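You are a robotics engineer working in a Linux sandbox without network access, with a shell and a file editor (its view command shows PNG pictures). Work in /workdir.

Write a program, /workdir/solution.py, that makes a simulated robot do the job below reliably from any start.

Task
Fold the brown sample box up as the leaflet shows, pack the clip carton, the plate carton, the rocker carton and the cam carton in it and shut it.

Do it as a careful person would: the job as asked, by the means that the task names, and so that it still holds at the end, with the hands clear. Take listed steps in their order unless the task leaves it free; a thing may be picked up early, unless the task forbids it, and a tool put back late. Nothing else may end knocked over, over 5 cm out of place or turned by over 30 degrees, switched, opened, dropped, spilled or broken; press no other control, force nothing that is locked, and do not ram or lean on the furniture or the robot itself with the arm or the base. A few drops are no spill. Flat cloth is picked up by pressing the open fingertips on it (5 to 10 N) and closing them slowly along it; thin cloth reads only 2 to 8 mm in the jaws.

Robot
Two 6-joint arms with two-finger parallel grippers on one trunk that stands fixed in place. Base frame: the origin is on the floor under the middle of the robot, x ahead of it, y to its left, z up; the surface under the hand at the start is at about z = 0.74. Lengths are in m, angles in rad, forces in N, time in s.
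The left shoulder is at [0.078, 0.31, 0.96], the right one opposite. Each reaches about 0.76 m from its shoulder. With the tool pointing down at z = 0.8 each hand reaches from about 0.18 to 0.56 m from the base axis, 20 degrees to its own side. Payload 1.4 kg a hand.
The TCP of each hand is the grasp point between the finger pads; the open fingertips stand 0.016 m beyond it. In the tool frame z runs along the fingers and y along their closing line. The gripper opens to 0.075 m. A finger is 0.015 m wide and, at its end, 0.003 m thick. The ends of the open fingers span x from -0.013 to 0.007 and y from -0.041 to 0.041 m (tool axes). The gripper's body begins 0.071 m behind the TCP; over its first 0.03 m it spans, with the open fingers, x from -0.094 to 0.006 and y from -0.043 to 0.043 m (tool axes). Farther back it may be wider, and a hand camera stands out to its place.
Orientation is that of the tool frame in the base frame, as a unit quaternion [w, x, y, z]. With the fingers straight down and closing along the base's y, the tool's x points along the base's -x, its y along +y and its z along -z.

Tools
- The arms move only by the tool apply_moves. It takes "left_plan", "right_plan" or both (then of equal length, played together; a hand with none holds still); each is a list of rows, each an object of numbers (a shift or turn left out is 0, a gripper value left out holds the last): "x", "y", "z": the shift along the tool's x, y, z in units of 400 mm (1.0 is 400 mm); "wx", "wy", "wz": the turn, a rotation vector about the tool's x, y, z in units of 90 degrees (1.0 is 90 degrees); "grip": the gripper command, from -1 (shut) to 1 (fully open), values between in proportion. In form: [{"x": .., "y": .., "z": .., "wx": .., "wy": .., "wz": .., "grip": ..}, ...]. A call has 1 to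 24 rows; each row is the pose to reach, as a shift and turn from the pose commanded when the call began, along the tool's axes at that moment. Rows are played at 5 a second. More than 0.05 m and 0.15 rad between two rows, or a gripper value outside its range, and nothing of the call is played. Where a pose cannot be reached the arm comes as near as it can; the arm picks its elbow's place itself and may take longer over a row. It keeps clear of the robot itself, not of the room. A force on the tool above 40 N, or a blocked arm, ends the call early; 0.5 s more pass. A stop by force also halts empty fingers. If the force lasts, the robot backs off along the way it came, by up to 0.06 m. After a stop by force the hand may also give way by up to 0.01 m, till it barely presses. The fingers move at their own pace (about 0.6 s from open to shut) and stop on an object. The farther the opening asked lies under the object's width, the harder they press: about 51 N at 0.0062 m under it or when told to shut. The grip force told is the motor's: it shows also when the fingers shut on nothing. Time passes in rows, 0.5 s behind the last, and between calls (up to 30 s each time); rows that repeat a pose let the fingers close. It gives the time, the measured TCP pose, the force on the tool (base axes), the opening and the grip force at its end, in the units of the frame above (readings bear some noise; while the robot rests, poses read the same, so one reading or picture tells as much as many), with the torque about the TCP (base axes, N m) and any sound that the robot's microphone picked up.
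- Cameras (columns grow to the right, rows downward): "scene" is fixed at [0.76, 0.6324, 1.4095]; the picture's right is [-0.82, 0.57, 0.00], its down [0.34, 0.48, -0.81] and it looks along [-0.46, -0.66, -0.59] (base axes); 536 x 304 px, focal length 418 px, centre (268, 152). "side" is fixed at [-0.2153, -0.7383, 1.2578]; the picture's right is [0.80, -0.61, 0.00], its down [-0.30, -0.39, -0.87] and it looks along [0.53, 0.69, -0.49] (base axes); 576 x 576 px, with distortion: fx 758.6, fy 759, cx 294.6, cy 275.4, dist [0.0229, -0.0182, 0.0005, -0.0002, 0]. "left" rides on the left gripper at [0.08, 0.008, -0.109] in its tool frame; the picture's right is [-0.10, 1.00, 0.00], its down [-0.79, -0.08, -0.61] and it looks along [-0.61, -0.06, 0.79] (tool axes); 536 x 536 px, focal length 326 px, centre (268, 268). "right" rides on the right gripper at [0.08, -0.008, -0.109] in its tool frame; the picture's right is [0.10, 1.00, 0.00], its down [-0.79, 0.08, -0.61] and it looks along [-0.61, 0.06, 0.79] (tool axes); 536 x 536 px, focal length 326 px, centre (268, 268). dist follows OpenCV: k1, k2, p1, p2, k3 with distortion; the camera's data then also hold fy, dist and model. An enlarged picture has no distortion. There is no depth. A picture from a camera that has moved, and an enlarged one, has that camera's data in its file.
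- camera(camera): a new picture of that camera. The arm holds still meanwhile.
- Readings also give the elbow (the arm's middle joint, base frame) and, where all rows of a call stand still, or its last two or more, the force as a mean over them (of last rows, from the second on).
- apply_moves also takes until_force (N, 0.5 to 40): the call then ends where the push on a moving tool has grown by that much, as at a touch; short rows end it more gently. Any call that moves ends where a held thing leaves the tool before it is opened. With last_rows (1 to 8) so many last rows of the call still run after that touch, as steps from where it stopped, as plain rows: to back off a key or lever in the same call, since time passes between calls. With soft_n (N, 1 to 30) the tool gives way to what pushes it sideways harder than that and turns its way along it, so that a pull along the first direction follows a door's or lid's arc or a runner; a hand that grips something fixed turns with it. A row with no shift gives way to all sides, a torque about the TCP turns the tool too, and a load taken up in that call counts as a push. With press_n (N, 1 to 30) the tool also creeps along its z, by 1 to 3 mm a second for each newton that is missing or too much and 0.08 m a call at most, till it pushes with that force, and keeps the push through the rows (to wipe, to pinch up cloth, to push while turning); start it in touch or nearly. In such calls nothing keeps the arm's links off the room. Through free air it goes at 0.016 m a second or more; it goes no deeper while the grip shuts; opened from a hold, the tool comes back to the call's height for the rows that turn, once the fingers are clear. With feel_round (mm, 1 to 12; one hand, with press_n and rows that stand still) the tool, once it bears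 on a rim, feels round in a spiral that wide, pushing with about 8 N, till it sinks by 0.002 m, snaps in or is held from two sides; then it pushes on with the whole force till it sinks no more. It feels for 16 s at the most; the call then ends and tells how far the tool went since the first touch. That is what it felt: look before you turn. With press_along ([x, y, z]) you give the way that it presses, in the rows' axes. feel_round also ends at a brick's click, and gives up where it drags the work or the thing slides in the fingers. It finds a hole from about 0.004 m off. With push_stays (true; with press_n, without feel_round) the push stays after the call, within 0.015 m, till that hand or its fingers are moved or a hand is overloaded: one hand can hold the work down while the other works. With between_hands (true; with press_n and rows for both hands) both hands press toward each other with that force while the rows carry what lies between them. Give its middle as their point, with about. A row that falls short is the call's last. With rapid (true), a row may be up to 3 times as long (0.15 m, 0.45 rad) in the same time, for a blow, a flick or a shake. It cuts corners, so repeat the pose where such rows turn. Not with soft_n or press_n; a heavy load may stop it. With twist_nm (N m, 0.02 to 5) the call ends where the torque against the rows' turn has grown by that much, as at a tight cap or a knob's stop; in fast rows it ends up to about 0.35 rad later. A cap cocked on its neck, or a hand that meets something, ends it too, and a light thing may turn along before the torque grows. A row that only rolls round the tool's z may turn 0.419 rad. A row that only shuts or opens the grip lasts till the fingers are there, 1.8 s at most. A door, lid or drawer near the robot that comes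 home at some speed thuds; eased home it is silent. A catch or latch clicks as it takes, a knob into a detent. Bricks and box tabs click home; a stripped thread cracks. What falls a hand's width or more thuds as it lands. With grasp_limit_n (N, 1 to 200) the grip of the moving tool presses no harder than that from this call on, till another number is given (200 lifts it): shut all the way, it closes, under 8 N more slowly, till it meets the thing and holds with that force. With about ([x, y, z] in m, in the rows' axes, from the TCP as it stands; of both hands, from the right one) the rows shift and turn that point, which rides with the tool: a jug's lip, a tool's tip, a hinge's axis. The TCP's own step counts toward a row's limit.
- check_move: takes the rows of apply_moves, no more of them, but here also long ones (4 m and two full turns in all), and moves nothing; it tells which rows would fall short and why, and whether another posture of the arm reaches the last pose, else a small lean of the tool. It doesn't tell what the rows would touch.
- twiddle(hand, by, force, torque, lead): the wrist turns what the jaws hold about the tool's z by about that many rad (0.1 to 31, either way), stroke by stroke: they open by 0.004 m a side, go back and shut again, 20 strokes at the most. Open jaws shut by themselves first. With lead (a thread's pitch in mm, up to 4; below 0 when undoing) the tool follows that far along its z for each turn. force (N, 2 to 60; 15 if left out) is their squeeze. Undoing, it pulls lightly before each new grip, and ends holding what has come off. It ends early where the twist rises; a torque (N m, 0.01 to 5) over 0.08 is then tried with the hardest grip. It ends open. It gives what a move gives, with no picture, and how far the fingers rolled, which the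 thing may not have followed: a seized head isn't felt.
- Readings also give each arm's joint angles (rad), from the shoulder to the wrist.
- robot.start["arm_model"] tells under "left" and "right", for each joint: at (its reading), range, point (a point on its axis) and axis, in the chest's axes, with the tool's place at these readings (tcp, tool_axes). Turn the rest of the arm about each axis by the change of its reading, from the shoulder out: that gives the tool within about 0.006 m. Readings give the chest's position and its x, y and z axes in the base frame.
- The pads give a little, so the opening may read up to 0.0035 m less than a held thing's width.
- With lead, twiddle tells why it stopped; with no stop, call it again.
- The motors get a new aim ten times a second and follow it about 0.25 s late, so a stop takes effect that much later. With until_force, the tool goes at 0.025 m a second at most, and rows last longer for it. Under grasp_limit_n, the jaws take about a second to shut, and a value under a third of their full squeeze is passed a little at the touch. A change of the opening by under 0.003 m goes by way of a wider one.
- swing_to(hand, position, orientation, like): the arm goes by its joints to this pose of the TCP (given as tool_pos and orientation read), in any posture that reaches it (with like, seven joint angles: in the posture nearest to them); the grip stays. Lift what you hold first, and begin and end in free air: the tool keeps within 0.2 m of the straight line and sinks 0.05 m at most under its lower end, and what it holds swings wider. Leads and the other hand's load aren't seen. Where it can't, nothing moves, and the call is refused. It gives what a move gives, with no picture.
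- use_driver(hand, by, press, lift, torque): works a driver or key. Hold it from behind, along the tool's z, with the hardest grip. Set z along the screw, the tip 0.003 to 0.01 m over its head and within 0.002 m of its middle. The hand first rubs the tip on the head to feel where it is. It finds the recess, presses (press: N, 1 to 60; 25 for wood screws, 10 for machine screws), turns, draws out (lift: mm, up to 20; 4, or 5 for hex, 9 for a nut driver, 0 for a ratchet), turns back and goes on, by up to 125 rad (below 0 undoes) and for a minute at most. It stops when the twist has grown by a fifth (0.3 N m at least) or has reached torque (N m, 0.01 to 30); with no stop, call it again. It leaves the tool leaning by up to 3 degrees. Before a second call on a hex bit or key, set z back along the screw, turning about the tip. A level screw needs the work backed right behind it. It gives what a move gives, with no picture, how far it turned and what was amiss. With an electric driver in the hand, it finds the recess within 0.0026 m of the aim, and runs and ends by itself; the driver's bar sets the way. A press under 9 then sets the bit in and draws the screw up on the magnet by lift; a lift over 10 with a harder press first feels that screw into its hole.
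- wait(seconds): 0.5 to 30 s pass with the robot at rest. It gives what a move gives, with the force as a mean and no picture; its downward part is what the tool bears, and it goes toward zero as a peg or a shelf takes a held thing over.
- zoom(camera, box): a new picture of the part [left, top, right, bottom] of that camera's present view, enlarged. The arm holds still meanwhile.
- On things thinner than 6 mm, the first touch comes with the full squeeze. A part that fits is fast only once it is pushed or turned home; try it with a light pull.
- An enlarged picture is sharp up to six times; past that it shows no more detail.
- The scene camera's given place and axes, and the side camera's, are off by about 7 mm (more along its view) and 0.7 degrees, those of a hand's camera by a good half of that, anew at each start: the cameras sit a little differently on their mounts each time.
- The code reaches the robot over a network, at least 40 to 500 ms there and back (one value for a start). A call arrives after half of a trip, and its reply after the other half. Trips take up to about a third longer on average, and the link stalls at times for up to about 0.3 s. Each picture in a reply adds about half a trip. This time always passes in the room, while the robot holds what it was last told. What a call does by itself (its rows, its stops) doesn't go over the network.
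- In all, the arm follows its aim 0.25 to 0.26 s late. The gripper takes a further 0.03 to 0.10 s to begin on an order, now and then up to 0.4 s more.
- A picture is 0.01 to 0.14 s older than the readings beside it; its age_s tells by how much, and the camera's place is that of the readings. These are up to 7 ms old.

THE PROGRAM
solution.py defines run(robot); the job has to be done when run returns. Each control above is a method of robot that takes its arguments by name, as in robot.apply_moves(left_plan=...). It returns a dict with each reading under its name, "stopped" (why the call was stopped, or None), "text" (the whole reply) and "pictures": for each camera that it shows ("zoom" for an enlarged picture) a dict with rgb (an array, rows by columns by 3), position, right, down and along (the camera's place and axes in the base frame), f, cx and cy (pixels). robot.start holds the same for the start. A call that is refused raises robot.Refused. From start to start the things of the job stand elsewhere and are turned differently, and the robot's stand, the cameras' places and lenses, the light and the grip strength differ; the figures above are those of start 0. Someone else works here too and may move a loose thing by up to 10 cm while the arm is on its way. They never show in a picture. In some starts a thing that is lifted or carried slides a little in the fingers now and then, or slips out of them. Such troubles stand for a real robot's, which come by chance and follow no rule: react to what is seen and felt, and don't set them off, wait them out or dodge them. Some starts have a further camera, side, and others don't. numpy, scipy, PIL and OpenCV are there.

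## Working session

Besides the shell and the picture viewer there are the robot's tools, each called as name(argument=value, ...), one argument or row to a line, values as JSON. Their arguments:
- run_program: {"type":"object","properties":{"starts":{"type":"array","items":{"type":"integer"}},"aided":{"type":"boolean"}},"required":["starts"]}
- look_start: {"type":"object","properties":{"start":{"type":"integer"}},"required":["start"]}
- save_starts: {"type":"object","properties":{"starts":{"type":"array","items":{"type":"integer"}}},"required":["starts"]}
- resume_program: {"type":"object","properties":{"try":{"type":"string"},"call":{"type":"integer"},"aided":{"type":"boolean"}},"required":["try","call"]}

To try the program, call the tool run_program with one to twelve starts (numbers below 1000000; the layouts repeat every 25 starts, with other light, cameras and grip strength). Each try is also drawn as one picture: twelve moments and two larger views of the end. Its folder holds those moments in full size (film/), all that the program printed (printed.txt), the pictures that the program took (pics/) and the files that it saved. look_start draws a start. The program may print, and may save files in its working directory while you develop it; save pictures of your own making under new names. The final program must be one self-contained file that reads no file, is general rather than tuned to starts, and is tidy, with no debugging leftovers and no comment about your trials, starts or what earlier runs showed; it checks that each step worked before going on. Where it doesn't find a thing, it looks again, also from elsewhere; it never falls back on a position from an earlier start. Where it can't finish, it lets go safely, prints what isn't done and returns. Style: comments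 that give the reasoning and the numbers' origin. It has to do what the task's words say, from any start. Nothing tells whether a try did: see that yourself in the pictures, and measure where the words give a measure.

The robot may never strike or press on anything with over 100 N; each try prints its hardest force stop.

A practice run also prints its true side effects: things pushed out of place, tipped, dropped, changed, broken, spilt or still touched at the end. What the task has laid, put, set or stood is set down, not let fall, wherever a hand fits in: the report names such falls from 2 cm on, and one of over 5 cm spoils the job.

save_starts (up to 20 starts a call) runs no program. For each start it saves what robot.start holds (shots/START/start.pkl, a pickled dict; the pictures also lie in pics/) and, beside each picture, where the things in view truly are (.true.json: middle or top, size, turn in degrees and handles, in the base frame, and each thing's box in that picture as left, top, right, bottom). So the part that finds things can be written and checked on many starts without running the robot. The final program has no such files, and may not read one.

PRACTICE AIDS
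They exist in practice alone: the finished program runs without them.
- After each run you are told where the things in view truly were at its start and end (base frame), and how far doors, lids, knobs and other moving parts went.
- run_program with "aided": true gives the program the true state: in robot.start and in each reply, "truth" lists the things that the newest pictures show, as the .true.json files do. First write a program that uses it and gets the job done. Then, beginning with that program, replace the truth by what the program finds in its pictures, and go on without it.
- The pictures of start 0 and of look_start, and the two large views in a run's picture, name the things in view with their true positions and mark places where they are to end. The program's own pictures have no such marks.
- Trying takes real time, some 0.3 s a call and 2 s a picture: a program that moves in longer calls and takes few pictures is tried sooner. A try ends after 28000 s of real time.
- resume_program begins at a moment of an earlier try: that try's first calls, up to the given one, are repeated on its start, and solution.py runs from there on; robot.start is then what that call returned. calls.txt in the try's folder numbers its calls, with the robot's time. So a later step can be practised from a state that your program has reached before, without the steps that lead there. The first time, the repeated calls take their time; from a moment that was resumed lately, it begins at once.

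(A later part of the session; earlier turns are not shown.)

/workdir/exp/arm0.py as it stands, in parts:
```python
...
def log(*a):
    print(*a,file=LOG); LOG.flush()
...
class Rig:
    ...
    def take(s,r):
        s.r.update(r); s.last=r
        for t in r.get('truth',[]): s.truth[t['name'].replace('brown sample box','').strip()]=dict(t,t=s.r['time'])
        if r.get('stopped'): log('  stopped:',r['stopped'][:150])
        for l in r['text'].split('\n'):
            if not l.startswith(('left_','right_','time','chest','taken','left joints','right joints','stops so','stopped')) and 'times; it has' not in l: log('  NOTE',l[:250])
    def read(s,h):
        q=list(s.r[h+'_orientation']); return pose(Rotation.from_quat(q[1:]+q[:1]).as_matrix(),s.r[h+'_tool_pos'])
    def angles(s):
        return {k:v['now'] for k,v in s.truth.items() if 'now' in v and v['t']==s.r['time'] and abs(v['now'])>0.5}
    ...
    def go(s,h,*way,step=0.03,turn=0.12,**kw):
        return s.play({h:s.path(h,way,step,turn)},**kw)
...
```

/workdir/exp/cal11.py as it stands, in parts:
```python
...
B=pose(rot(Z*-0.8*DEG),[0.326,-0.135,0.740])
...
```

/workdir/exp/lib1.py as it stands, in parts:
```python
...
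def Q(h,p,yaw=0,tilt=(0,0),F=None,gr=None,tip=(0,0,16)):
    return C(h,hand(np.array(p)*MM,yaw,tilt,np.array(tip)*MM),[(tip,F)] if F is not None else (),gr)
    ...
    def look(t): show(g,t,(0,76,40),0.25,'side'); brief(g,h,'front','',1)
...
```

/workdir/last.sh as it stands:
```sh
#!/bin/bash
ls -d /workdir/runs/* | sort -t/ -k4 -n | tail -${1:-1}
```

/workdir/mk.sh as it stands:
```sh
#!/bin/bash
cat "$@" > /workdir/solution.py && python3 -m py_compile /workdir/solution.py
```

View /workdir/runs/023_start11/film.png

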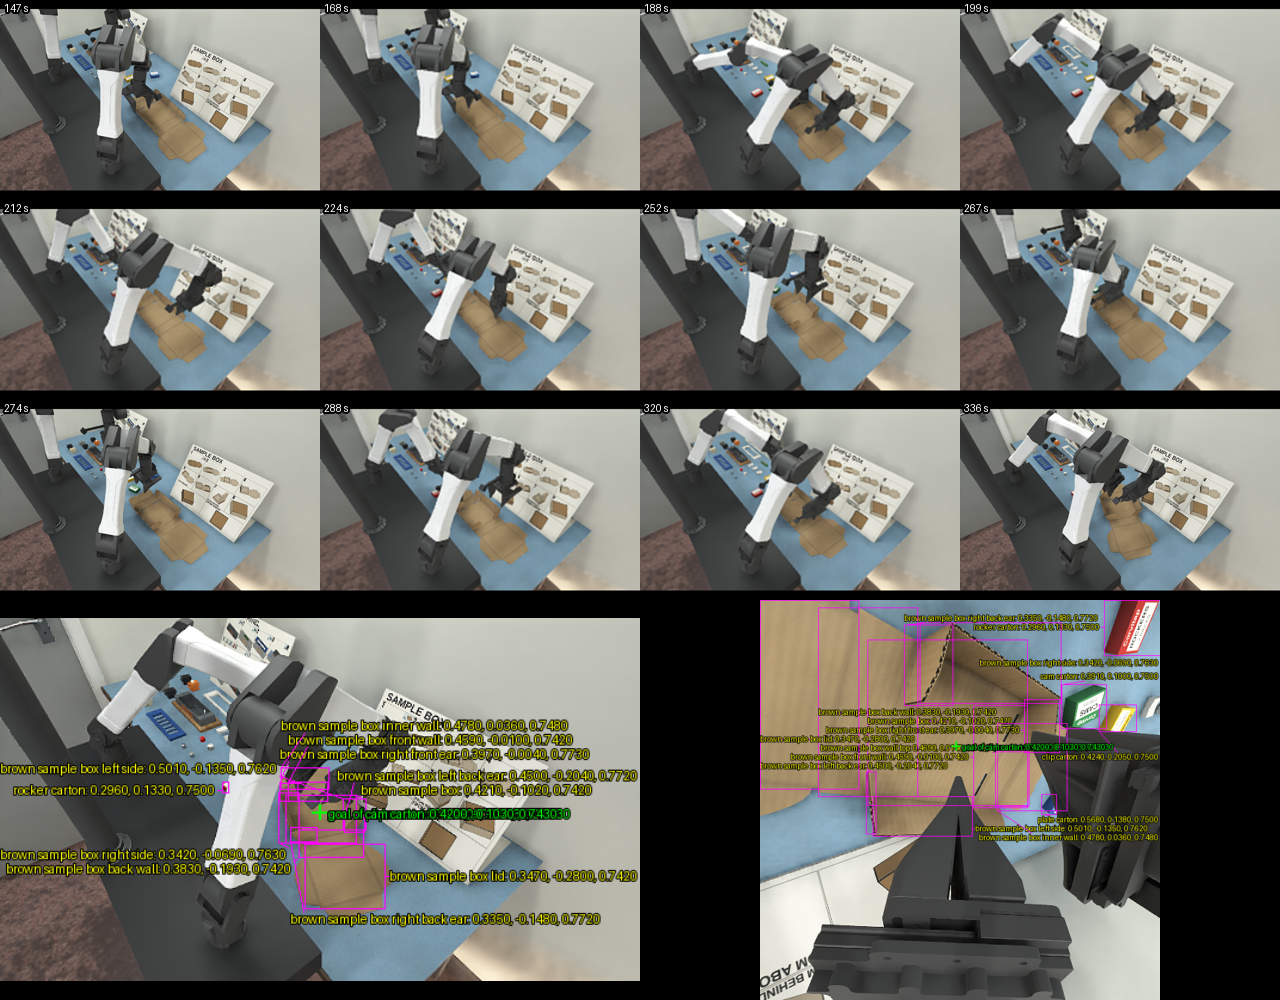

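```bash
cd /workdir && mkdir -p old && cp src/*.py old/ && cat > src/00_head.py <<'E'
import itertools
import math
from collections import namedtuple

import cv2
import numpy as np
from scipy import ndimage, optimize
from scipy.spatial.distance import cdist
from scipy.spatial.transform import Rotation

MM = 1e-3
DEG = math.pi / 180
X, Y, Z = np.eye(3)
SIDES = ("right", "left")
OTHER = {"left": "right", "right": "left"}
TABLE = 0.74


class Setback(Exception):
    """A step did not go as planned; it may be tried again after a new look."""


# ---------------------------------------------------------------- poses (4 x 4 matrices)

def sin(degrees):
    return math.sin(degrees * DEG)


def cos(degrees):
    return math.cos(degrees * DEG)


def unit(v):
    v = np.asarray(v, float)
    return v / np.maximum(np.linalg.norm(v, axis=-1, keepdims=True), 1e-12)


def heading(degrees):
    return np.array([cos(degrees), sin(degrees), 0.0])


def bearing(v):
    return math.atan2(v[1], v[0]) / DEG


def rot(vector):
    """Rotation matrix of a rotation vector."""
    return cv2.Rodrigues(np.asarray(vector, float))[0]


def rotvec(R):
    return Rotation.from_matrix(R).as_rotvec()


def pose(R=np.eye(3), p=(0, 0, 0)):
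    T = np.zeros(np.shape(R)[:-2] + (4, 4))
    T[..., :3, :3], T[..., :3, 3], T[..., 3, 3] = R, p, 1
    return T


def nudge(v):
    """The pose of six numbers: a rotation vector and a shift."""
    return pose(rot(v[:3]), v[3:])


def on_table(x, y, yaw):
    return pose(rot(Z * yaw * DEG), (x, y, TABLE))


def turned(point, vector):
    """A turn about an axis through a point."""
    R = rot(vector)
    return pose(R, point - R @ point)


def inv(T):
    return np.linalg.inv(T)


def apply(T, points):
    return np.asarray(points, float) @ T[:3, :3].T + T[:3, 3]


def blend(A, B, t):
    """The pose a fraction t of the way from A to B."""
    turn = rotvec(A[:3, :3].T @ B[:3, :3])
    return pose(A[:3, :3] @ rot(t * turn), A[:3, 3] + t * (B[:3, 3] - A[:3, 3]))


def apart(A, B):
    """Distance and angle between two poses."""
    c = (np.trace(A[:3, :3].T @ B[:3, :3]) - 1) / 2
    return np.linalg.norm(A[:3, 3] - B[:3, 3]), math.acos(min(1.0, max(-1.0, c)))


def wrap(degrees, period=360):
    return (degrees + period / 2) % period - period / 2


def block_distance(points, low, high):
    """How far points lie outside an axis-parallel block."""
    return np.linalg.norm(np.maximum(np.maximum(low - points, points - high), 0), axis=-1)


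E
cat > src/10_kin.py <<'E'
# ---------------------------------------------------------------- the arms' geometry

# Link sizes, worked out from robot.start["arm_model"]; both arms are built alike.
SHOULDER_OUT, UPPER_ARM, WRIST_LINK = 0.02, 0.264, 0.074
FOREARM, FOREARM_KINK = math.hypot(0.245, 0.06), math.atan2(0.06, 0.245)
WRIST_TO_TCP = np.array([0.044, 0.0, 0.1663])
ARM_BASE = {"left": np.array([0.06, 0.3, 0.96]), "right": np.array([0.06, -0.3, 0.96])}
JOINT_LOW = np.array([-2.583, -1.536, 0.035, -1.536, -1.536, -2.059])
JOINT_HIGH = np.array([2.583, 2.059, 3.054, 1.536, 1.536, 2.059])
STIFFNESS = np.array([80.0, 80.0, 80.0, 10.0, 10.0, 10.0])  # N m per rad that a joint is pushed off its aim
FULL_GAP, TIP = 75.0, 16.0  # mm: the widest opening, and the fingertips beyond the TCP

# The hand as balls, in mm of the tool frame. A finger is a triangular plate: its edge on the camera's
# side (+x) is straight, the other one slopes, and it thickens on the outside. Rows: x, z, radius.
FINGER_BALLS = np.array([(6, 14, 2), (-7, 14, 2), (5, 0, 3), (-19, 0, 3), (3, -15, 5), (-13, -16, 5), (-30, -17, 5),
                         (0, -31, 8), (-21, -33, 8), (-43, -36, 8), (-4, -56, 15), (-30, -56, 15), (-56, -58, 14),
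                         (-82, -66, 13)]) * MM
# Rows: x, y, z, radius. The rail plate, the motor with its plug, the knuckle, the camera and its stalk.
BODY_BALLS = np.array([(-14, 24, -80, 25), (-14, -24, -80, 25), (-74, 24, -80, 25), (-74, -24, -80, 25),
                       (-44, 0, -105, 34), (-44, 0, -138, 34), (-85, 0, -108, 18), (-44, 0, -170, 45),
                       (83, 0, -125, 25), (45, 0, -130, 15), (10, 0, -136, 15)]) * MM
ARM_RADII = np.array([40, 48, 42, 42, 42, 45, 55, 42, 42]) * MM
RADII = np.r_[FINGER_BALLS[:, 2], FINGER_BALLS[:, 2], BODY_BALLS[:, 3], ARM_RADII]
FINGERS, BEHIND_FINGERS = slice(0, 2 * len(FINGER_BALLS)), slice(2 * len(FINGER_BALLS), None)


def dot(a, b):
    return (a * b).sum(-1)


def chain(side, q):
    """Points on the six joints' axes, those axes, and the tool's pose, for any array of joint angles.

    The joints are counted the same way for both arms: yaw, shoulder, elbow, wrist pitch,
    wrist sideways (0 is straight) and roll.
    """
    yaw, lift, bend, wrist_pitch, sideways, roll = np.moveaxis(q, -1, 0)[..., None]
    out, across = np.cos(yaw) * X + np.sin(yaw) * Y, np.cos(yaw) * Y - np.sin(yaw) * X

    def lean(angle):
        return np.sin(angle) * out + np.cos(angle) * Z

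    shoulder = ARM_BASE[side] + SHOULDER_OUT * out
    elbow = shoulder + UPPER_ARM * lean(lift)
    wrist = elbow + FOREARM * lean(lift + bend - FOREARM_KINK)
    pitch = lift + bend + wrist_pitch
    link, x0 = lean(pitch), lean(pitch + math.pi / 2)
    knuckle = wrist + WRIST_LINK * link
    z = np.cos(sideways) * link - np.sin(sideways) * across
    y0 = np.cos(sideways) * across + np.sin(sideways) * link
    R = np.stack([np.cos(roll) * x0 + np.sin(roll) * y0, np.cos(roll) * y0 - np.sin(roll) * x0, z], -1)
    points = np.stack([shoulder - SHOULDER_OUT * out, shoulder, elbow, wrist, knuckle, knuckle], -2)
    axes = np.stack([Z + 0 * z, across, across, across, x0, z], -2)
    return points, axes, pose(R, knuckle + R @ WRIST_TO_TCP)


def joints_for(side, T):
    """Joint angles for tool poses (elbow up)."""
    R = T[..., :3, :3]
    knuckle = T[..., :3, 3] - R @ WRIST_TO_TCP - ARM_BASE[side]
    out = unit(knuckle * (1, 1, 0))
    across, z = np.cross(Z, out), R[..., 2]
    sideways = np.arcsin(np.clip(-dot(z, across), -1, 1))
    pitch = np.arctan2(dot(z, out), z[..., 2]) % (2 * math.pi)
    x0 = np.cos(pitch)[..., None] * out - np.sin(pitch)[..., None] * Z
    roll = np.arctan2(-dot(R[..., 1], x0), dot(R[..., 0], x0))
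    r = dot(knuckle, out) - SHOULDER_OUT - WRIST_LINK * np.sin(pitch)
    h = knuckle[..., 2] - WRIST_LINK * np.cos(pitch)
    bend = np.arccos(np.clip((r * r + h * h - UPPER_ARM ** 2 - FOREARM ** 2) / (2 * UPPER_ARM * FOREARM), -1, 1))
    lift = np.arctan2(r, h) - np.arctan2(FOREARM * np.sin(bend), UPPER_ARM + FOREARM * np.cos(bend))
    bend = bend + FOREARM_KINK
    return np.stack([np.arctan2(out[..., 1], out[..., 0]), lift, bend, pitch - lift - bend, sideways, roll], -1)


def joint_room(q):
    """The least room to a limit in rad. An elbow within 0.2 rad of straight counts as at its limit."""
    return np.minimum(np.minimum(q - JOINT_LOW, JOINT_HIGH - q).min(-1), (q[..., 2] - FOREARM_KINK - 0.2) / 2)


def wind_up(side, q, force, at):
    """How far the soft joints must be aimed past q for the hand to push with a force at a point."""
    points, axes, _ = chain(side, q)
    return dot(np.cross(axes, at[..., None, :] - points), force[..., None, :]) / STIFFNESS


def weight_torques(side, q):
    """What the arm's own weight loads each joint with (link masses in kg, usual for arms of this size)."""
    points, axes, T = chain(side, q)
    middles = (points[..., 1:5, :] + points[..., 2:6, :]) / 2
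    centres = [*np.moveaxis(middles, -2, 0), T[..., :3, :] @ (-0.035, 0, -0.095, 1)]
    return sum(-9.81 * mass * np.cross(axes, centre[..., None, :] - points)[..., 2] * (np.arange(6) < borne_by)
               for mass, centre, borne_by in zip((1.47, 0.98, 0.47, 0.4, 0.7), centres, range(2, 7)))


def balls(side, q, gap):
    """Centres of the balls (see RADII) that stand for an arm; gap is the jaws' opening in mm."""
    points, _, T = chain(side, q)
    x, z, r = FINGER_BALLS.T
    local = np.vstack([np.c_[x, r, z], np.c_[x, -r, z], BODY_BALLS[:, :3]])
    slide = np.r_[np.ones(len(r)), -np.ones(len(r)), np.zeros(len(BODY_BALLS))][:, None] * Y
    local = local + np.asarray(gap)[..., None, None] * MM / 2 * slide
    hand = local @ np.swapaxes(T[..., :3, :3], -1, -2) + T[..., None, :3, 3]
    _, shoulder, elbow, wrist, knuckle, _ = np.moveaxis(points, -2, 0)
    links = [(wrist + knuckle) / 2] + [wrist + t * (elbow - wrist) for t in (0, 0.25, 0.5, 0.75, 1)]
    links += [elbow + t * (shoulder - elbow) for t in (0.25, 0.5)]
    return np.concatenate([hand, np.stack(links, -2)], -2)


E
cat > src/20_box.py <<'E'
# ---------------------------------------------------------------- the box

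# The blank as measured in the hand cameras' pictures, in mm. Its frame lies on the table under the middle
# of the base, with y toward the front wall and x toward the left side. A panel has a parent, the direction
# in which it leads away from its crease, where the crease and its far edge lie in that direction, and an outline.
Panel = namedtuple("Panel", "parent out crease edge outline")
CARD = 3.0
HALF_BASE, WALL = 76.5, 45.0


def make_panels():
    def both_halves(*half):
        return np.array(half + tuple((-x, y) for x, y in half[::-1]))

    panels = {
        "base": Panel(None, Y, 0, 0, both_halves((76.5, -76.5), (76.5, 76.5))),
        "front wall": Panel("base", Y, 76.5, 121.5, both_halves((76.5, 76.5), (78, 82), (78, 121.5))),
        "wall top": Panel("front wall", Y, 121.5, 128.5, both_halves((73.2, 121.5), (73.2, 128.5))),
        "inner wall": Panel("wall top", Y, 128.5, 170.5, both_halves(
            (73.2, 128.5), (70.5, 170.5), (59, 170.5), (57, 173.5), (27, 173.5), (25, 170.5))),
        "back wall": Panel("base", -Y, 76.5, 121.5, both_halves((76.5, -121.5), (76.5, -76.5))),
        "lid": Panel("back wall", -Y, 121.5, 264.5, both_halves((72.3, -264.5), (72.3, -121.5))),
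        "lid flap": Panel("lid", -Y, 264.5, 301, both_halves((55.7, -301), (67.3, -264.5))),
    }
    for name, s in (("left", 1), ("right", -1)):
        def mirrored(*corners):
            return (np.array(corners) * (s, 1))[::s]

        side = name + " side"
        panels[side] = Panel("base", s * X, 76.5, 121.5, mirrored(
            (76.5, -73.5), (121.5, -73.5), (121.5, 73.5), (76.5, 73.5)))
        panels[name + " front ear"] = Panel(side, Y, 73.5, 131.5, mirrored(
            (79.6, 73.5), (119.5, 73.5), (119.5, 110.6), (110, 131.5), (79.6, 131.5)))
        panels[name + " back ear"] = Panel(side, -Y, 73.5, 125, mirrored(
            (79.6, -73.5), (79.6, -125), (110, -125), (119.5, -105.5), (119.5, -73.5)))
        panels[name + " lid wing"] = Panel("lid", s * X, 72.3, 109.3, mirrored(
            (72.3, -257.3), (109.3, -243.3), (109.3, -168.5), (102, -155.5), (94, -142), (87.7, -134.8),
            (80.5, -129.7), (72.3, -128)))
    return panels


PANELS = make_panels()
FLAT = dict.fromkeys(PANELS, 0.0)


def panel_poses(folds):
    """For each panel, the pose that takes it from the flat blank to where these fold angles put it."""
    poses = {None: np.eye(4)}
    for name, panel in PANELS.items():
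        hinge = (panel.out * panel.crease + Z * CARD / 2) * MM
        axis = np.array([panel.out[1], -panel.out[0], 0])
        poses[name] = poses[panel.parent] @ turned(hinge, axis * folds[name] * DEG)
    del poses[None]
    return poses


def box_distance(points, folds):
    """How far points in the box frame lie from the panels that stand up."""
    distance = np.full(points.shape[:-1], 1.0)
    for name, T in panel_poses(folds).items():
        if T[2, 2] < cos(8):
            outline = PANELS[name].outline
            low, high = np.r_[outline.min(0), 0] * MM, np.r_[outline.max(0), CARD] * MM
            distance = np.minimum(distance, block_distance(apply(inv(T), points), low, high))
    return distance


E
cat > exp/p1.py <<'E'
def main(g):
    import re
    r=g.robot
    for h,y in (('right',-0.1),('right',-0.2),('right',-0.3),('right',-0.42),('right',-0.55),('left',0.0),('left',0.1)):
      for z in (0.76,0.82,0.9,1.0):
        for yaw in (0,):
            lo,hi=0.05,0.36; why=''
            for i in range(7):
                x=(lo+hi)/2; T=hand((x,y,z),yaw); rows=[]
                for W in (hand((0.36,y,z),yaw),T):
                    D=inv(g.cmd[h])@W; rows.append(dict(zip(('x','y','z','wx','wy','wz'),map(float,[*(D[:3,3]/0.4),*(rotvec(D[:3,:3])/(math.pi/2))]))))
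                t=r.check_move(**{h+'_plan':rows})['text']
                if 'short by' in t: lo=x; why=t
                else: hi=x; ok=t
            b=balls(h,joints_for(h,hand((hi,y,z),yaw)),75)[:-3]; d=block_distance(b,np.array([-.2,-.38,.84]),np.array([.13,.38,.9]))-RADII[:-3]
            log(h,y,z,yaw,round(hi,3),'model',d.min().round(3),d.argmin(),re.findall(r'row 2: ([^;]*)',why)[:1])
    log(why); log(ok)
    h='right'
    for p,yaw,tilt in (((.35,-.15,.86),0,(0,0)),((.4,-.2,.84),90,(0,10)),((.3,-.25,.95),-30,(10,0)),((.45,-.1,.85),40,(20,20)),((.35,-.15,.86),0,(0,0)),((.33,-.1,.84),100,(0,0)),((.33,-.3,.84),-90,(0,0))):
        T=hand(p,yaw,tilt); q=joints_for(h,T); Q=Rotation.from_matrix(T[:3,:3]).as_quat(); t0=g.r['time']
        g.take(r.swing_to(hand=h,position=list(p),orientation=[float(x) for x in (Q[3],*Q[:3])],like=[float(x) for x in (q[0],q[1],0,q[2],q[3],q[4]+math.pi/2,q[5])])); g.cmd[h]=T
        def rep(t): log(t,round(g.r['time']-t0,1),((g.read(h)[:3,3]-g.cmd[h][:3,3])*1000).round(1),((joints_for(h,g.read(h))-joints_for(h,g.cmd[h]))*1000).round(0))
        rep('swing'); g.take(r.wait(seconds=2)); rep(' wait'); g.go(h,pose(p=-0.06*Z)@T); rep(' down'); g.take(r.wait(seconds=2)); rep(' wait'); g.go(h,T)
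E
./mk.sh src/00_head.py src/10_kin.py <(sed 's/gap(/apart(/g' exp/arm0.py) exp/p1.py
```

```text
(no output)
```

run_program(
  starts=[11],
  aided=true,
)

```text
start 11: the program crashed; ended at 1 s after 7 calls; force stops 0; side effects: none; picture: runs/024_start11/film.png
truly, at the start (base frame, m): brown sample box middle [0.326, -0.135, 0.741], turned 179.0 degrees; clip carton middle [0.424, 0.205, 0.75], turned -6.0 degrees; brown sample box inside top [0.326, -0.136, 0.743], turned 179.0 degrees; plate carton middle [0.568, 0.138, 0.75], turned 155.0 degrees; rocker carton middle [0.296, 0.133, 0.75], turned -175.0 degrees; cam carton middle [0.393, 0.101, 0.75], turned -72.0 degrees; brown sample box right front ear middle [0.228, -0.032, 0.741], turned to -0.0 degrees (shut 90.0, open 0.0); rocker middle [0.405, 0.303, 0.747], turned -84.0 degrees; brown sample box front wall middle [0.327, -0.035, 0.741], turned to -0.0 degrees (shut 90.0, open 0.0); brown sample box wall top middle [0.328, -0.01, 0.741], turned to -0.0 degrees (shut 90.0, open 0.0); dimmer knob middle [0.33, 0.35, 0.747], turned -90.0 degrees; brown sample box right side middle [0.227, -0.134, 0.741], turned to 0.0 degrees (shut 90.0, open 0.0); brown sample box inner wall middle [0.328, 0.016, 0.741], turned to 0.0 degrees (shut 90.0, open 0.0); rocker middle [0.405, 0.359, 0.747], turned -94.0 degrees; lamp lens middle [0.33, 0.41, 0.746], turned -90.0 degrees; rocker middle [0.405, 0.415, 0.747], turned -87.0 degrees
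truly, at the end (base frame, m): brown sample box middle [0.326, -0.135, 0.741], turned 179.0 degrees; clip carton middle [0.424, 0.205, 0.75], turned -6.0 degrees; brown sample box inside top [0.326, -0.136, 0.743], turned 179.0 degrees; plate carton middle [0.568, 0.138, 0.75], turned 155.0 degrees; rocker carton middle [0.296, 0.133, 0.75], turned -175.0 degrees; cam carton middle [0.393, 0.101, 0.75], turned -72.0 degrees; brown sample box right front ear middle [0.228, -0.032, 0.741], turned to -0.0 degrees (shut 90.0, open 0.0); rocker middle [0.405, 0.303, 0.747], turned -84.0 degrees; brown sample box front wall middle [0.327, -0.035, 0.741], turned to -0.0 degrees (shut 90.0, open 0.0); brown sample box wall top middle [0.328, -0.01, 0.741], turned to -0.0 degrees (shut 90.0, open 0.0); dimmer knob middle [0.33, 0.35, 0.747], turned -90.0 degrees; brown sample box right side middle [0.227, -0.134, 0.741], turned to 0.0 degrees (shut 90.0, open 0.0); brown sample box inner wall middle [0.328, 0.016, 0.741], turned to 0.0 degrees (shut 90.0, open 0.0); rocker middle [0.405, 0.359, 0.747], turned -94.0 degrees; lamp lens middle [0.33, 0.41, 0.746], turned -90.0 degrees; rocker middle [0.405, 0.415, 0.747], turned -87.0 degrees
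truly, parts that move: brown sample box right front ear turns from 90 (shut) to 0 (open) degrees: -0 at the start, -0 to -0 on the way, -0 at the end; brown sample box front wall turns from 90 (shut) to 0 (open) degrees: -0 at the start, -0 to -0 on the way, -0 at the end; brown sample box wall top turns from 90 (shut) to 0 (open) degrees: -0 at the start, -0 to -0 on the way, -0 at the end; brown sample box right side turns from 90 (shut) to 0 (open) degrees: 0 at the start, 0 to 0 on the way, 0 at the end; brown sample box inner wall turns from 90 (shut) to 0 (open) degrees: 0 at the start, 0 to 0 on the way, 0 at the end
Traceback (most recent call last):
  File "solution.py", line 288, in run
    try: main(g)
         ~~~~^^^
  File "solution.py", line 304, in main
    b=balls(h,joints_for(h,hand((hi,y,z),yaw)),75)[:-3]; d=block_distance(b,np.array([-.2,-.38,.84]),np.array([.13,.38,.9]))-RADII[:-3]
                                                           ~~~~~~~~~~~~~~~~~~~~~~~~~~~~~~~~~~~~~~~~~~~~~~~~~~~~~~~~~~~~~~~~~^~~~~~~~~~~
ValueError: operands could not be broadcast together with shapes (44,) (45,)
```

```bash
cd /workdir && cat $(./last.sh)/log.txt | cut -c1-300
```

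```text
(no output)
```

```bash
cd /workdir && sed -i 's/\[40, 48, 42, 42, 42, 45, 55, 42, 42\]/[40, 48, 42, 42, 45, 55, 42, 42]/' src/10_kin.py && ./mk.sh src/00_head.py src/10_kin.py <(sed 's/gap(/apart(/g' exp/arm0.py) exp/p1.py
```

```text
(no output)
```

run_program(
  starts=[11],
  aided=true,
)

```text
start 11: the program ran to its end; ended at 93 s after 231 calls; force stops 0; side effects: none; picture: runs/025_start11/film.png
truly, at the start (base frame, m): brown sample box middle [0.326, -0.135, 0.741], turned 179.0 degrees; clip carton middle [0.424, 0.205, 0.75], turned -6.0 degrees; brown sample box inside top [0.326, -0.136, 0.743], turned 179.0 degrees; plate carton middle [0.568, 0.138, 0.75], turned 155.0 degrees; rocker carton middle [0.296, 0.133, 0.75], turned -175.0 degrees; cam carton middle [0.393, 0.101, 0.75], turned -72.0 degrees; brown sample box right front ear middle [0.228, -0.032, 0.741], turned to -0.0 degrees (shut 90.0, open 0.0); rocker middle [0.405, 0.303, 0.747], turned -84.0 degrees; brown sample box front wall middle [0.327, -0.035, 0.741], turned to -0.0 degrees (shut 90.0, open 0.0); brown sample box wall top middle [0.328, -0.01, 0.741], turned to -0.0 degrees (shut 90.0, open 0.0); dimmer knob middle [0.33, 0.35, 0.747], turned -90.0 degrees; brown sample box right side middle [0.227, -0.134, 0.741], turned to 0.0 degrees (shut 90.0, open 0.0); brown sample box inner wall middle [0.328, 0.016, 0.741], turned to 0.0 degrees (shut 90.0, open 0.0); rocker middle [0.405, 0.359, 0.747], turned -94.0 degrees; lamp lens middle [0.33, 0.41, 0.746], turned -90.0 degrees; rocker middle [0.405, 0.415, 0.747], turned -87.0 degrees
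truly, at the end (base frame, m): brown sample box middle [0.326, -0.135, 0.741], turned 179.0 degrees; clip carton middle [0.424, 0.205, 0.75], turned -6.0 degrees; brown sample box inside top [0.326, -0.136, 0.743], turned 179.0 degrees; plate carton middle [0.568, 0.138, 0.75], turned 155.0 degrees; rocker carton middle [0.296, 0.133, 0.75], turned -175.0 degrees; cam carton middle [0.393, 0.101, 0.75], turned -72.0 degrees; brown sample box lid middle [0.324, -0.328, 0.741], turned to 0.0 degrees (shut 90.0, open 0.0); brown sample box back wall middle [0.325, -0.234, 0.741], turned to -0.0 degrees (shut 90.0, open 0.0); brown sample box left lid wing middle [0.413, -0.332, 0.741], turned to 0.0 degrees (shut 90.0, open 0.0); brown sample box right lid wing middle [0.235, -0.33, 0.741], turned to 0.0 degrees (shut 90.0, open 0.0); brown sample box left back ear middle [0.424, -0.234, 0.741], turned to 0.0 degrees (shut 90.0, open 0.0); brown sample box lid flap middle [0.323, -0.417, 0.741], turned to 0.0 degrees (shut 90.0, open 0.0); brown sample box right back ear middle [0.226, -0.232, 0.741], turned to 0.0 degrees (shut 90.0, open 0.0); brown sample box left side middle [0.425, -0.136, 0.741], turned to 0.0 degrees (shut 90.0, open 0.0); rocker middle [0.405, 0.303, 0.747], turned -84.0 degrees; brown sample box right side middle [0.227, -0.134, 0.741], turned to 0.0 degrees (shut 90.0, open 0.0)
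truly, parts that move: brown sample box right front ear turns from 90 (shut) to 0 (open) degrees: -0 at the start, -0 to -0 on the way, -0 at the end; brown sample box front wall turns from 90 (shut) to 0 (open) degrees: -0 at the start, -0 to -0 on the way, -0 at the end; brown sample box wall top turns from 90 (shut) to 0 (open) degrees: -0 at the start, -0 to -0 on the way, -0 at the end; brown sample box right side turns from 90 (shut) to 0 (open) degrees: 0 at the start, 0 to 0 on the way, 0 at the end; brown sample box inner wall turns from 90 (shut) to 0 (open) degrees: 0 at the start, 0 to 0 on the way, 0 at the end; brown sample box left side turns from 90 (shut) to 0 (open) degrees: 0 at the start, 0 to 0 on the way, 0 at the end; brown sample box back wall turns from 90 (shut) to 0 (open) degrees: -0 at the start, -0 to -0 on the way, -0 at the end; brown sample box left back ear turns from 90 (shut) to 0 (open) degrees: 0 at the start, 0 to 0 on the way, 0 at the end
```

```bash
cd /workdir && cat $(./last.sh)/log.txt | cut -c1-300
```

```text
right -0.1 0.76 0 0.171 model -0.025 36 ["the arm would meet the robot's body"]
right -0.1 0.82 0 0.171 model 0.02 36 ["the arm would meet the robot's body"]
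right -0.1 0.9 0 0.052 model -0.003 2 []
right -0.1 1.0 0 0.052 model 0.084 0 []
right -0.2 0.76 0 0.19 model -0.025 36 ["the arm would meet the robot's body"]
right -0.2 0.82 0 0.171 model 0.02 36 ["the arm would meet the robot's body"]
right -0.2 0.9 0 0.12 model -0.003 2 ["the arm would meet the robot's body"]
right -0.2 1.0 0 0.103 model 0.084 0 ['joint 4 at its end (1 is at the shoulder)']
right -0.3 0.76 0 0.203 model -0.025 36 ["the arm would meet the robot's body"]
right -0.3 0.82 0 0.224 model 0.021 36 ["the arm would meet the robot's body"]
right -0.3 0.9 0 0.21 model 0.072 0 ["the arm would meet the robot's body"]
right -0.3 1.0 0 0.147 model 0.085 0 ['joint 4 at its end (1 is at the shoulder)']
right -0.42 0.76 0 0.169 model 0.015 36 ["the arm would meet the robot's body"]
right -0.42 0.82 0 0.169 model 0.028 10 ["the arm would meet the robot's body"]
right -0.42 0.9 0 0.103 model -0.003 2 ["the arm would meet the robot's body"]
right -0.42 1.0 0 0.077 model 0.084 0 ['joint 4 at its end (1 is at the shoulder)']
right -0.55 0.76 0 0.052 model 0.105 10 []
right -0.55 0.82 0 0.052 model 0.103 10 []
right -0.55 0.9 0 0.052 model 0.115 10 []
right -0.55 1.0 0 0.36 model 0.271 0 []
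left 0.0 0.76 0 0.36 model 0.122 36 []
left 0.0 0.82 0 0.36 model 0.129 36 []
left 0.0 0.9 0 0.36 model 0.168 36 []
left 0.0 1.0 0 0.36 model 0.236 0 []
left 0.1 0.76 0 0.174 model -0.025 36 ["the arm would meet the robot's body"]
left 0.1 0.82 0 0.174 model 0.02 36 ["the arm would meet the robot's body"]
left 0.1 0.9 0 0.258 model 0.108 36 ['the arm would meet the other arm']
left 0.1 1.0 0 0.263 model 0.151 0 ['the arm would meet the other arm']
left hand would fall short: row 2 (row 2: the arm would meet the other arm; short by 0.003 m and 0.0 rad; no clear posture reaches the last pose from here; it does with the tool turned by [-0.262, 0.0, 0.0] rad about the base axes)
every row is in reach
swing 32.2 [1.8 1.5 3.6] [ 5. -7. -8.  4.  7.  7.]
 wait 34.9 [2.4 0.  3.2] [ 1. -6. -7.  4.  9.  5.]
 down 36.0 [ 1.6 -0.7  3.8] [ -0. -11.  -2.   5.   8.   2.]
 wait 38.6 [ 1.5 -0.4  3.9] [  1. -11.  -2.   6.   8.   3.]
swing 1.5 [ 0.   0.5 -0.3] [ 4.  4. -4.  3.  6.  8.]
 wait 4.1 [-0.1  0.5 -0.3] [ 4.  4. -4.  3.  6.  9.]
 down 5.2 [1.2 1.8 2.6] [ 6. -5. -4.  2.  6.  8.]
 wait 7.8 [1.4 1.3 2.6] [ 5. -7. -1. -2.  7. 10.]
swing 1.5 [ 2.   0.9 -0.2] [-2.  3. -1. -9. -8. -7.]
 wait 4.2 [ 1.9  0.8 -0.3] [-1.  5. -2. -6. -7. -6.]
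  OUT OF REACH right -0.11382172980522776
 down 5.5 [-0.1  0.7  2.7] [-0. -9. -3.  6. -5. -4.]
 wait 8.2 [-0.2  0.6  2.6] [-1. -9. -2.  5. -6. -4.]
  OUT OF REACH right -0.1259448327019369
swing 1.2 [-2.2 -3.  -0.3] [-2. -6.  7.  6.  7.  7.]
 wait 3.9 [-1.7 -1.7  0.3] [-1. -5.  4.  6.  3.  4.]
 down 4.9 [1.2 0.1 2.7] [ 0. -5. -5.  6.  4.  5.]
 wait 7.6 [1.3 0.1 2.8] [ 0. -5. -5.  6.  4.  5.]
swing 1.1 [-2.9  0.8 -2.9] [ 6.  6.  5. -2. -2. -6.]
 wait 3.7 [-2.3  0.2 -2.8] [ 2.  6.  4. -1. -2. -2.]
 down 4.8 [-0.7  0.4  3.1] [  0. -13.   6.   1.  -4.  -4.]
 wait 7.4 [-0.5  0.5  2.6] [  0. -11.   5.  -0.  -4.  -3.]
swing 1.4 [1.2 0.6 2.5] [-1. -6. -3.  1.  1.  6.]
 wait 4.0 [0.9 0.8 2.2] [-1. -5. -4.  2. -1.  3.]
 down 5.1 [0.6 0.8 2.9] [-0. -8. -1.  4. -1.  3.]
 wait 7.7 [0.3 1.1 2.9] [ 1. -9. -1.  3. -1.  2.]
swing 1.7 [ 0.5  0.2 -1.5] [ 5. 10. -6.  1.  6. -3.]
 wait 4.3 [-0.2 -0.3 -1.4] [ 0.  6. -1. -1.  2. -3.]
 down 5.4 [ 1.4 -0.5  2. ] [ 1. -8. -1.  1.  3. -2.]
 wait 8.0 [ 1.3 -0.7  1.9] [ 0. -8. -1.  1.  3. -3.]
```

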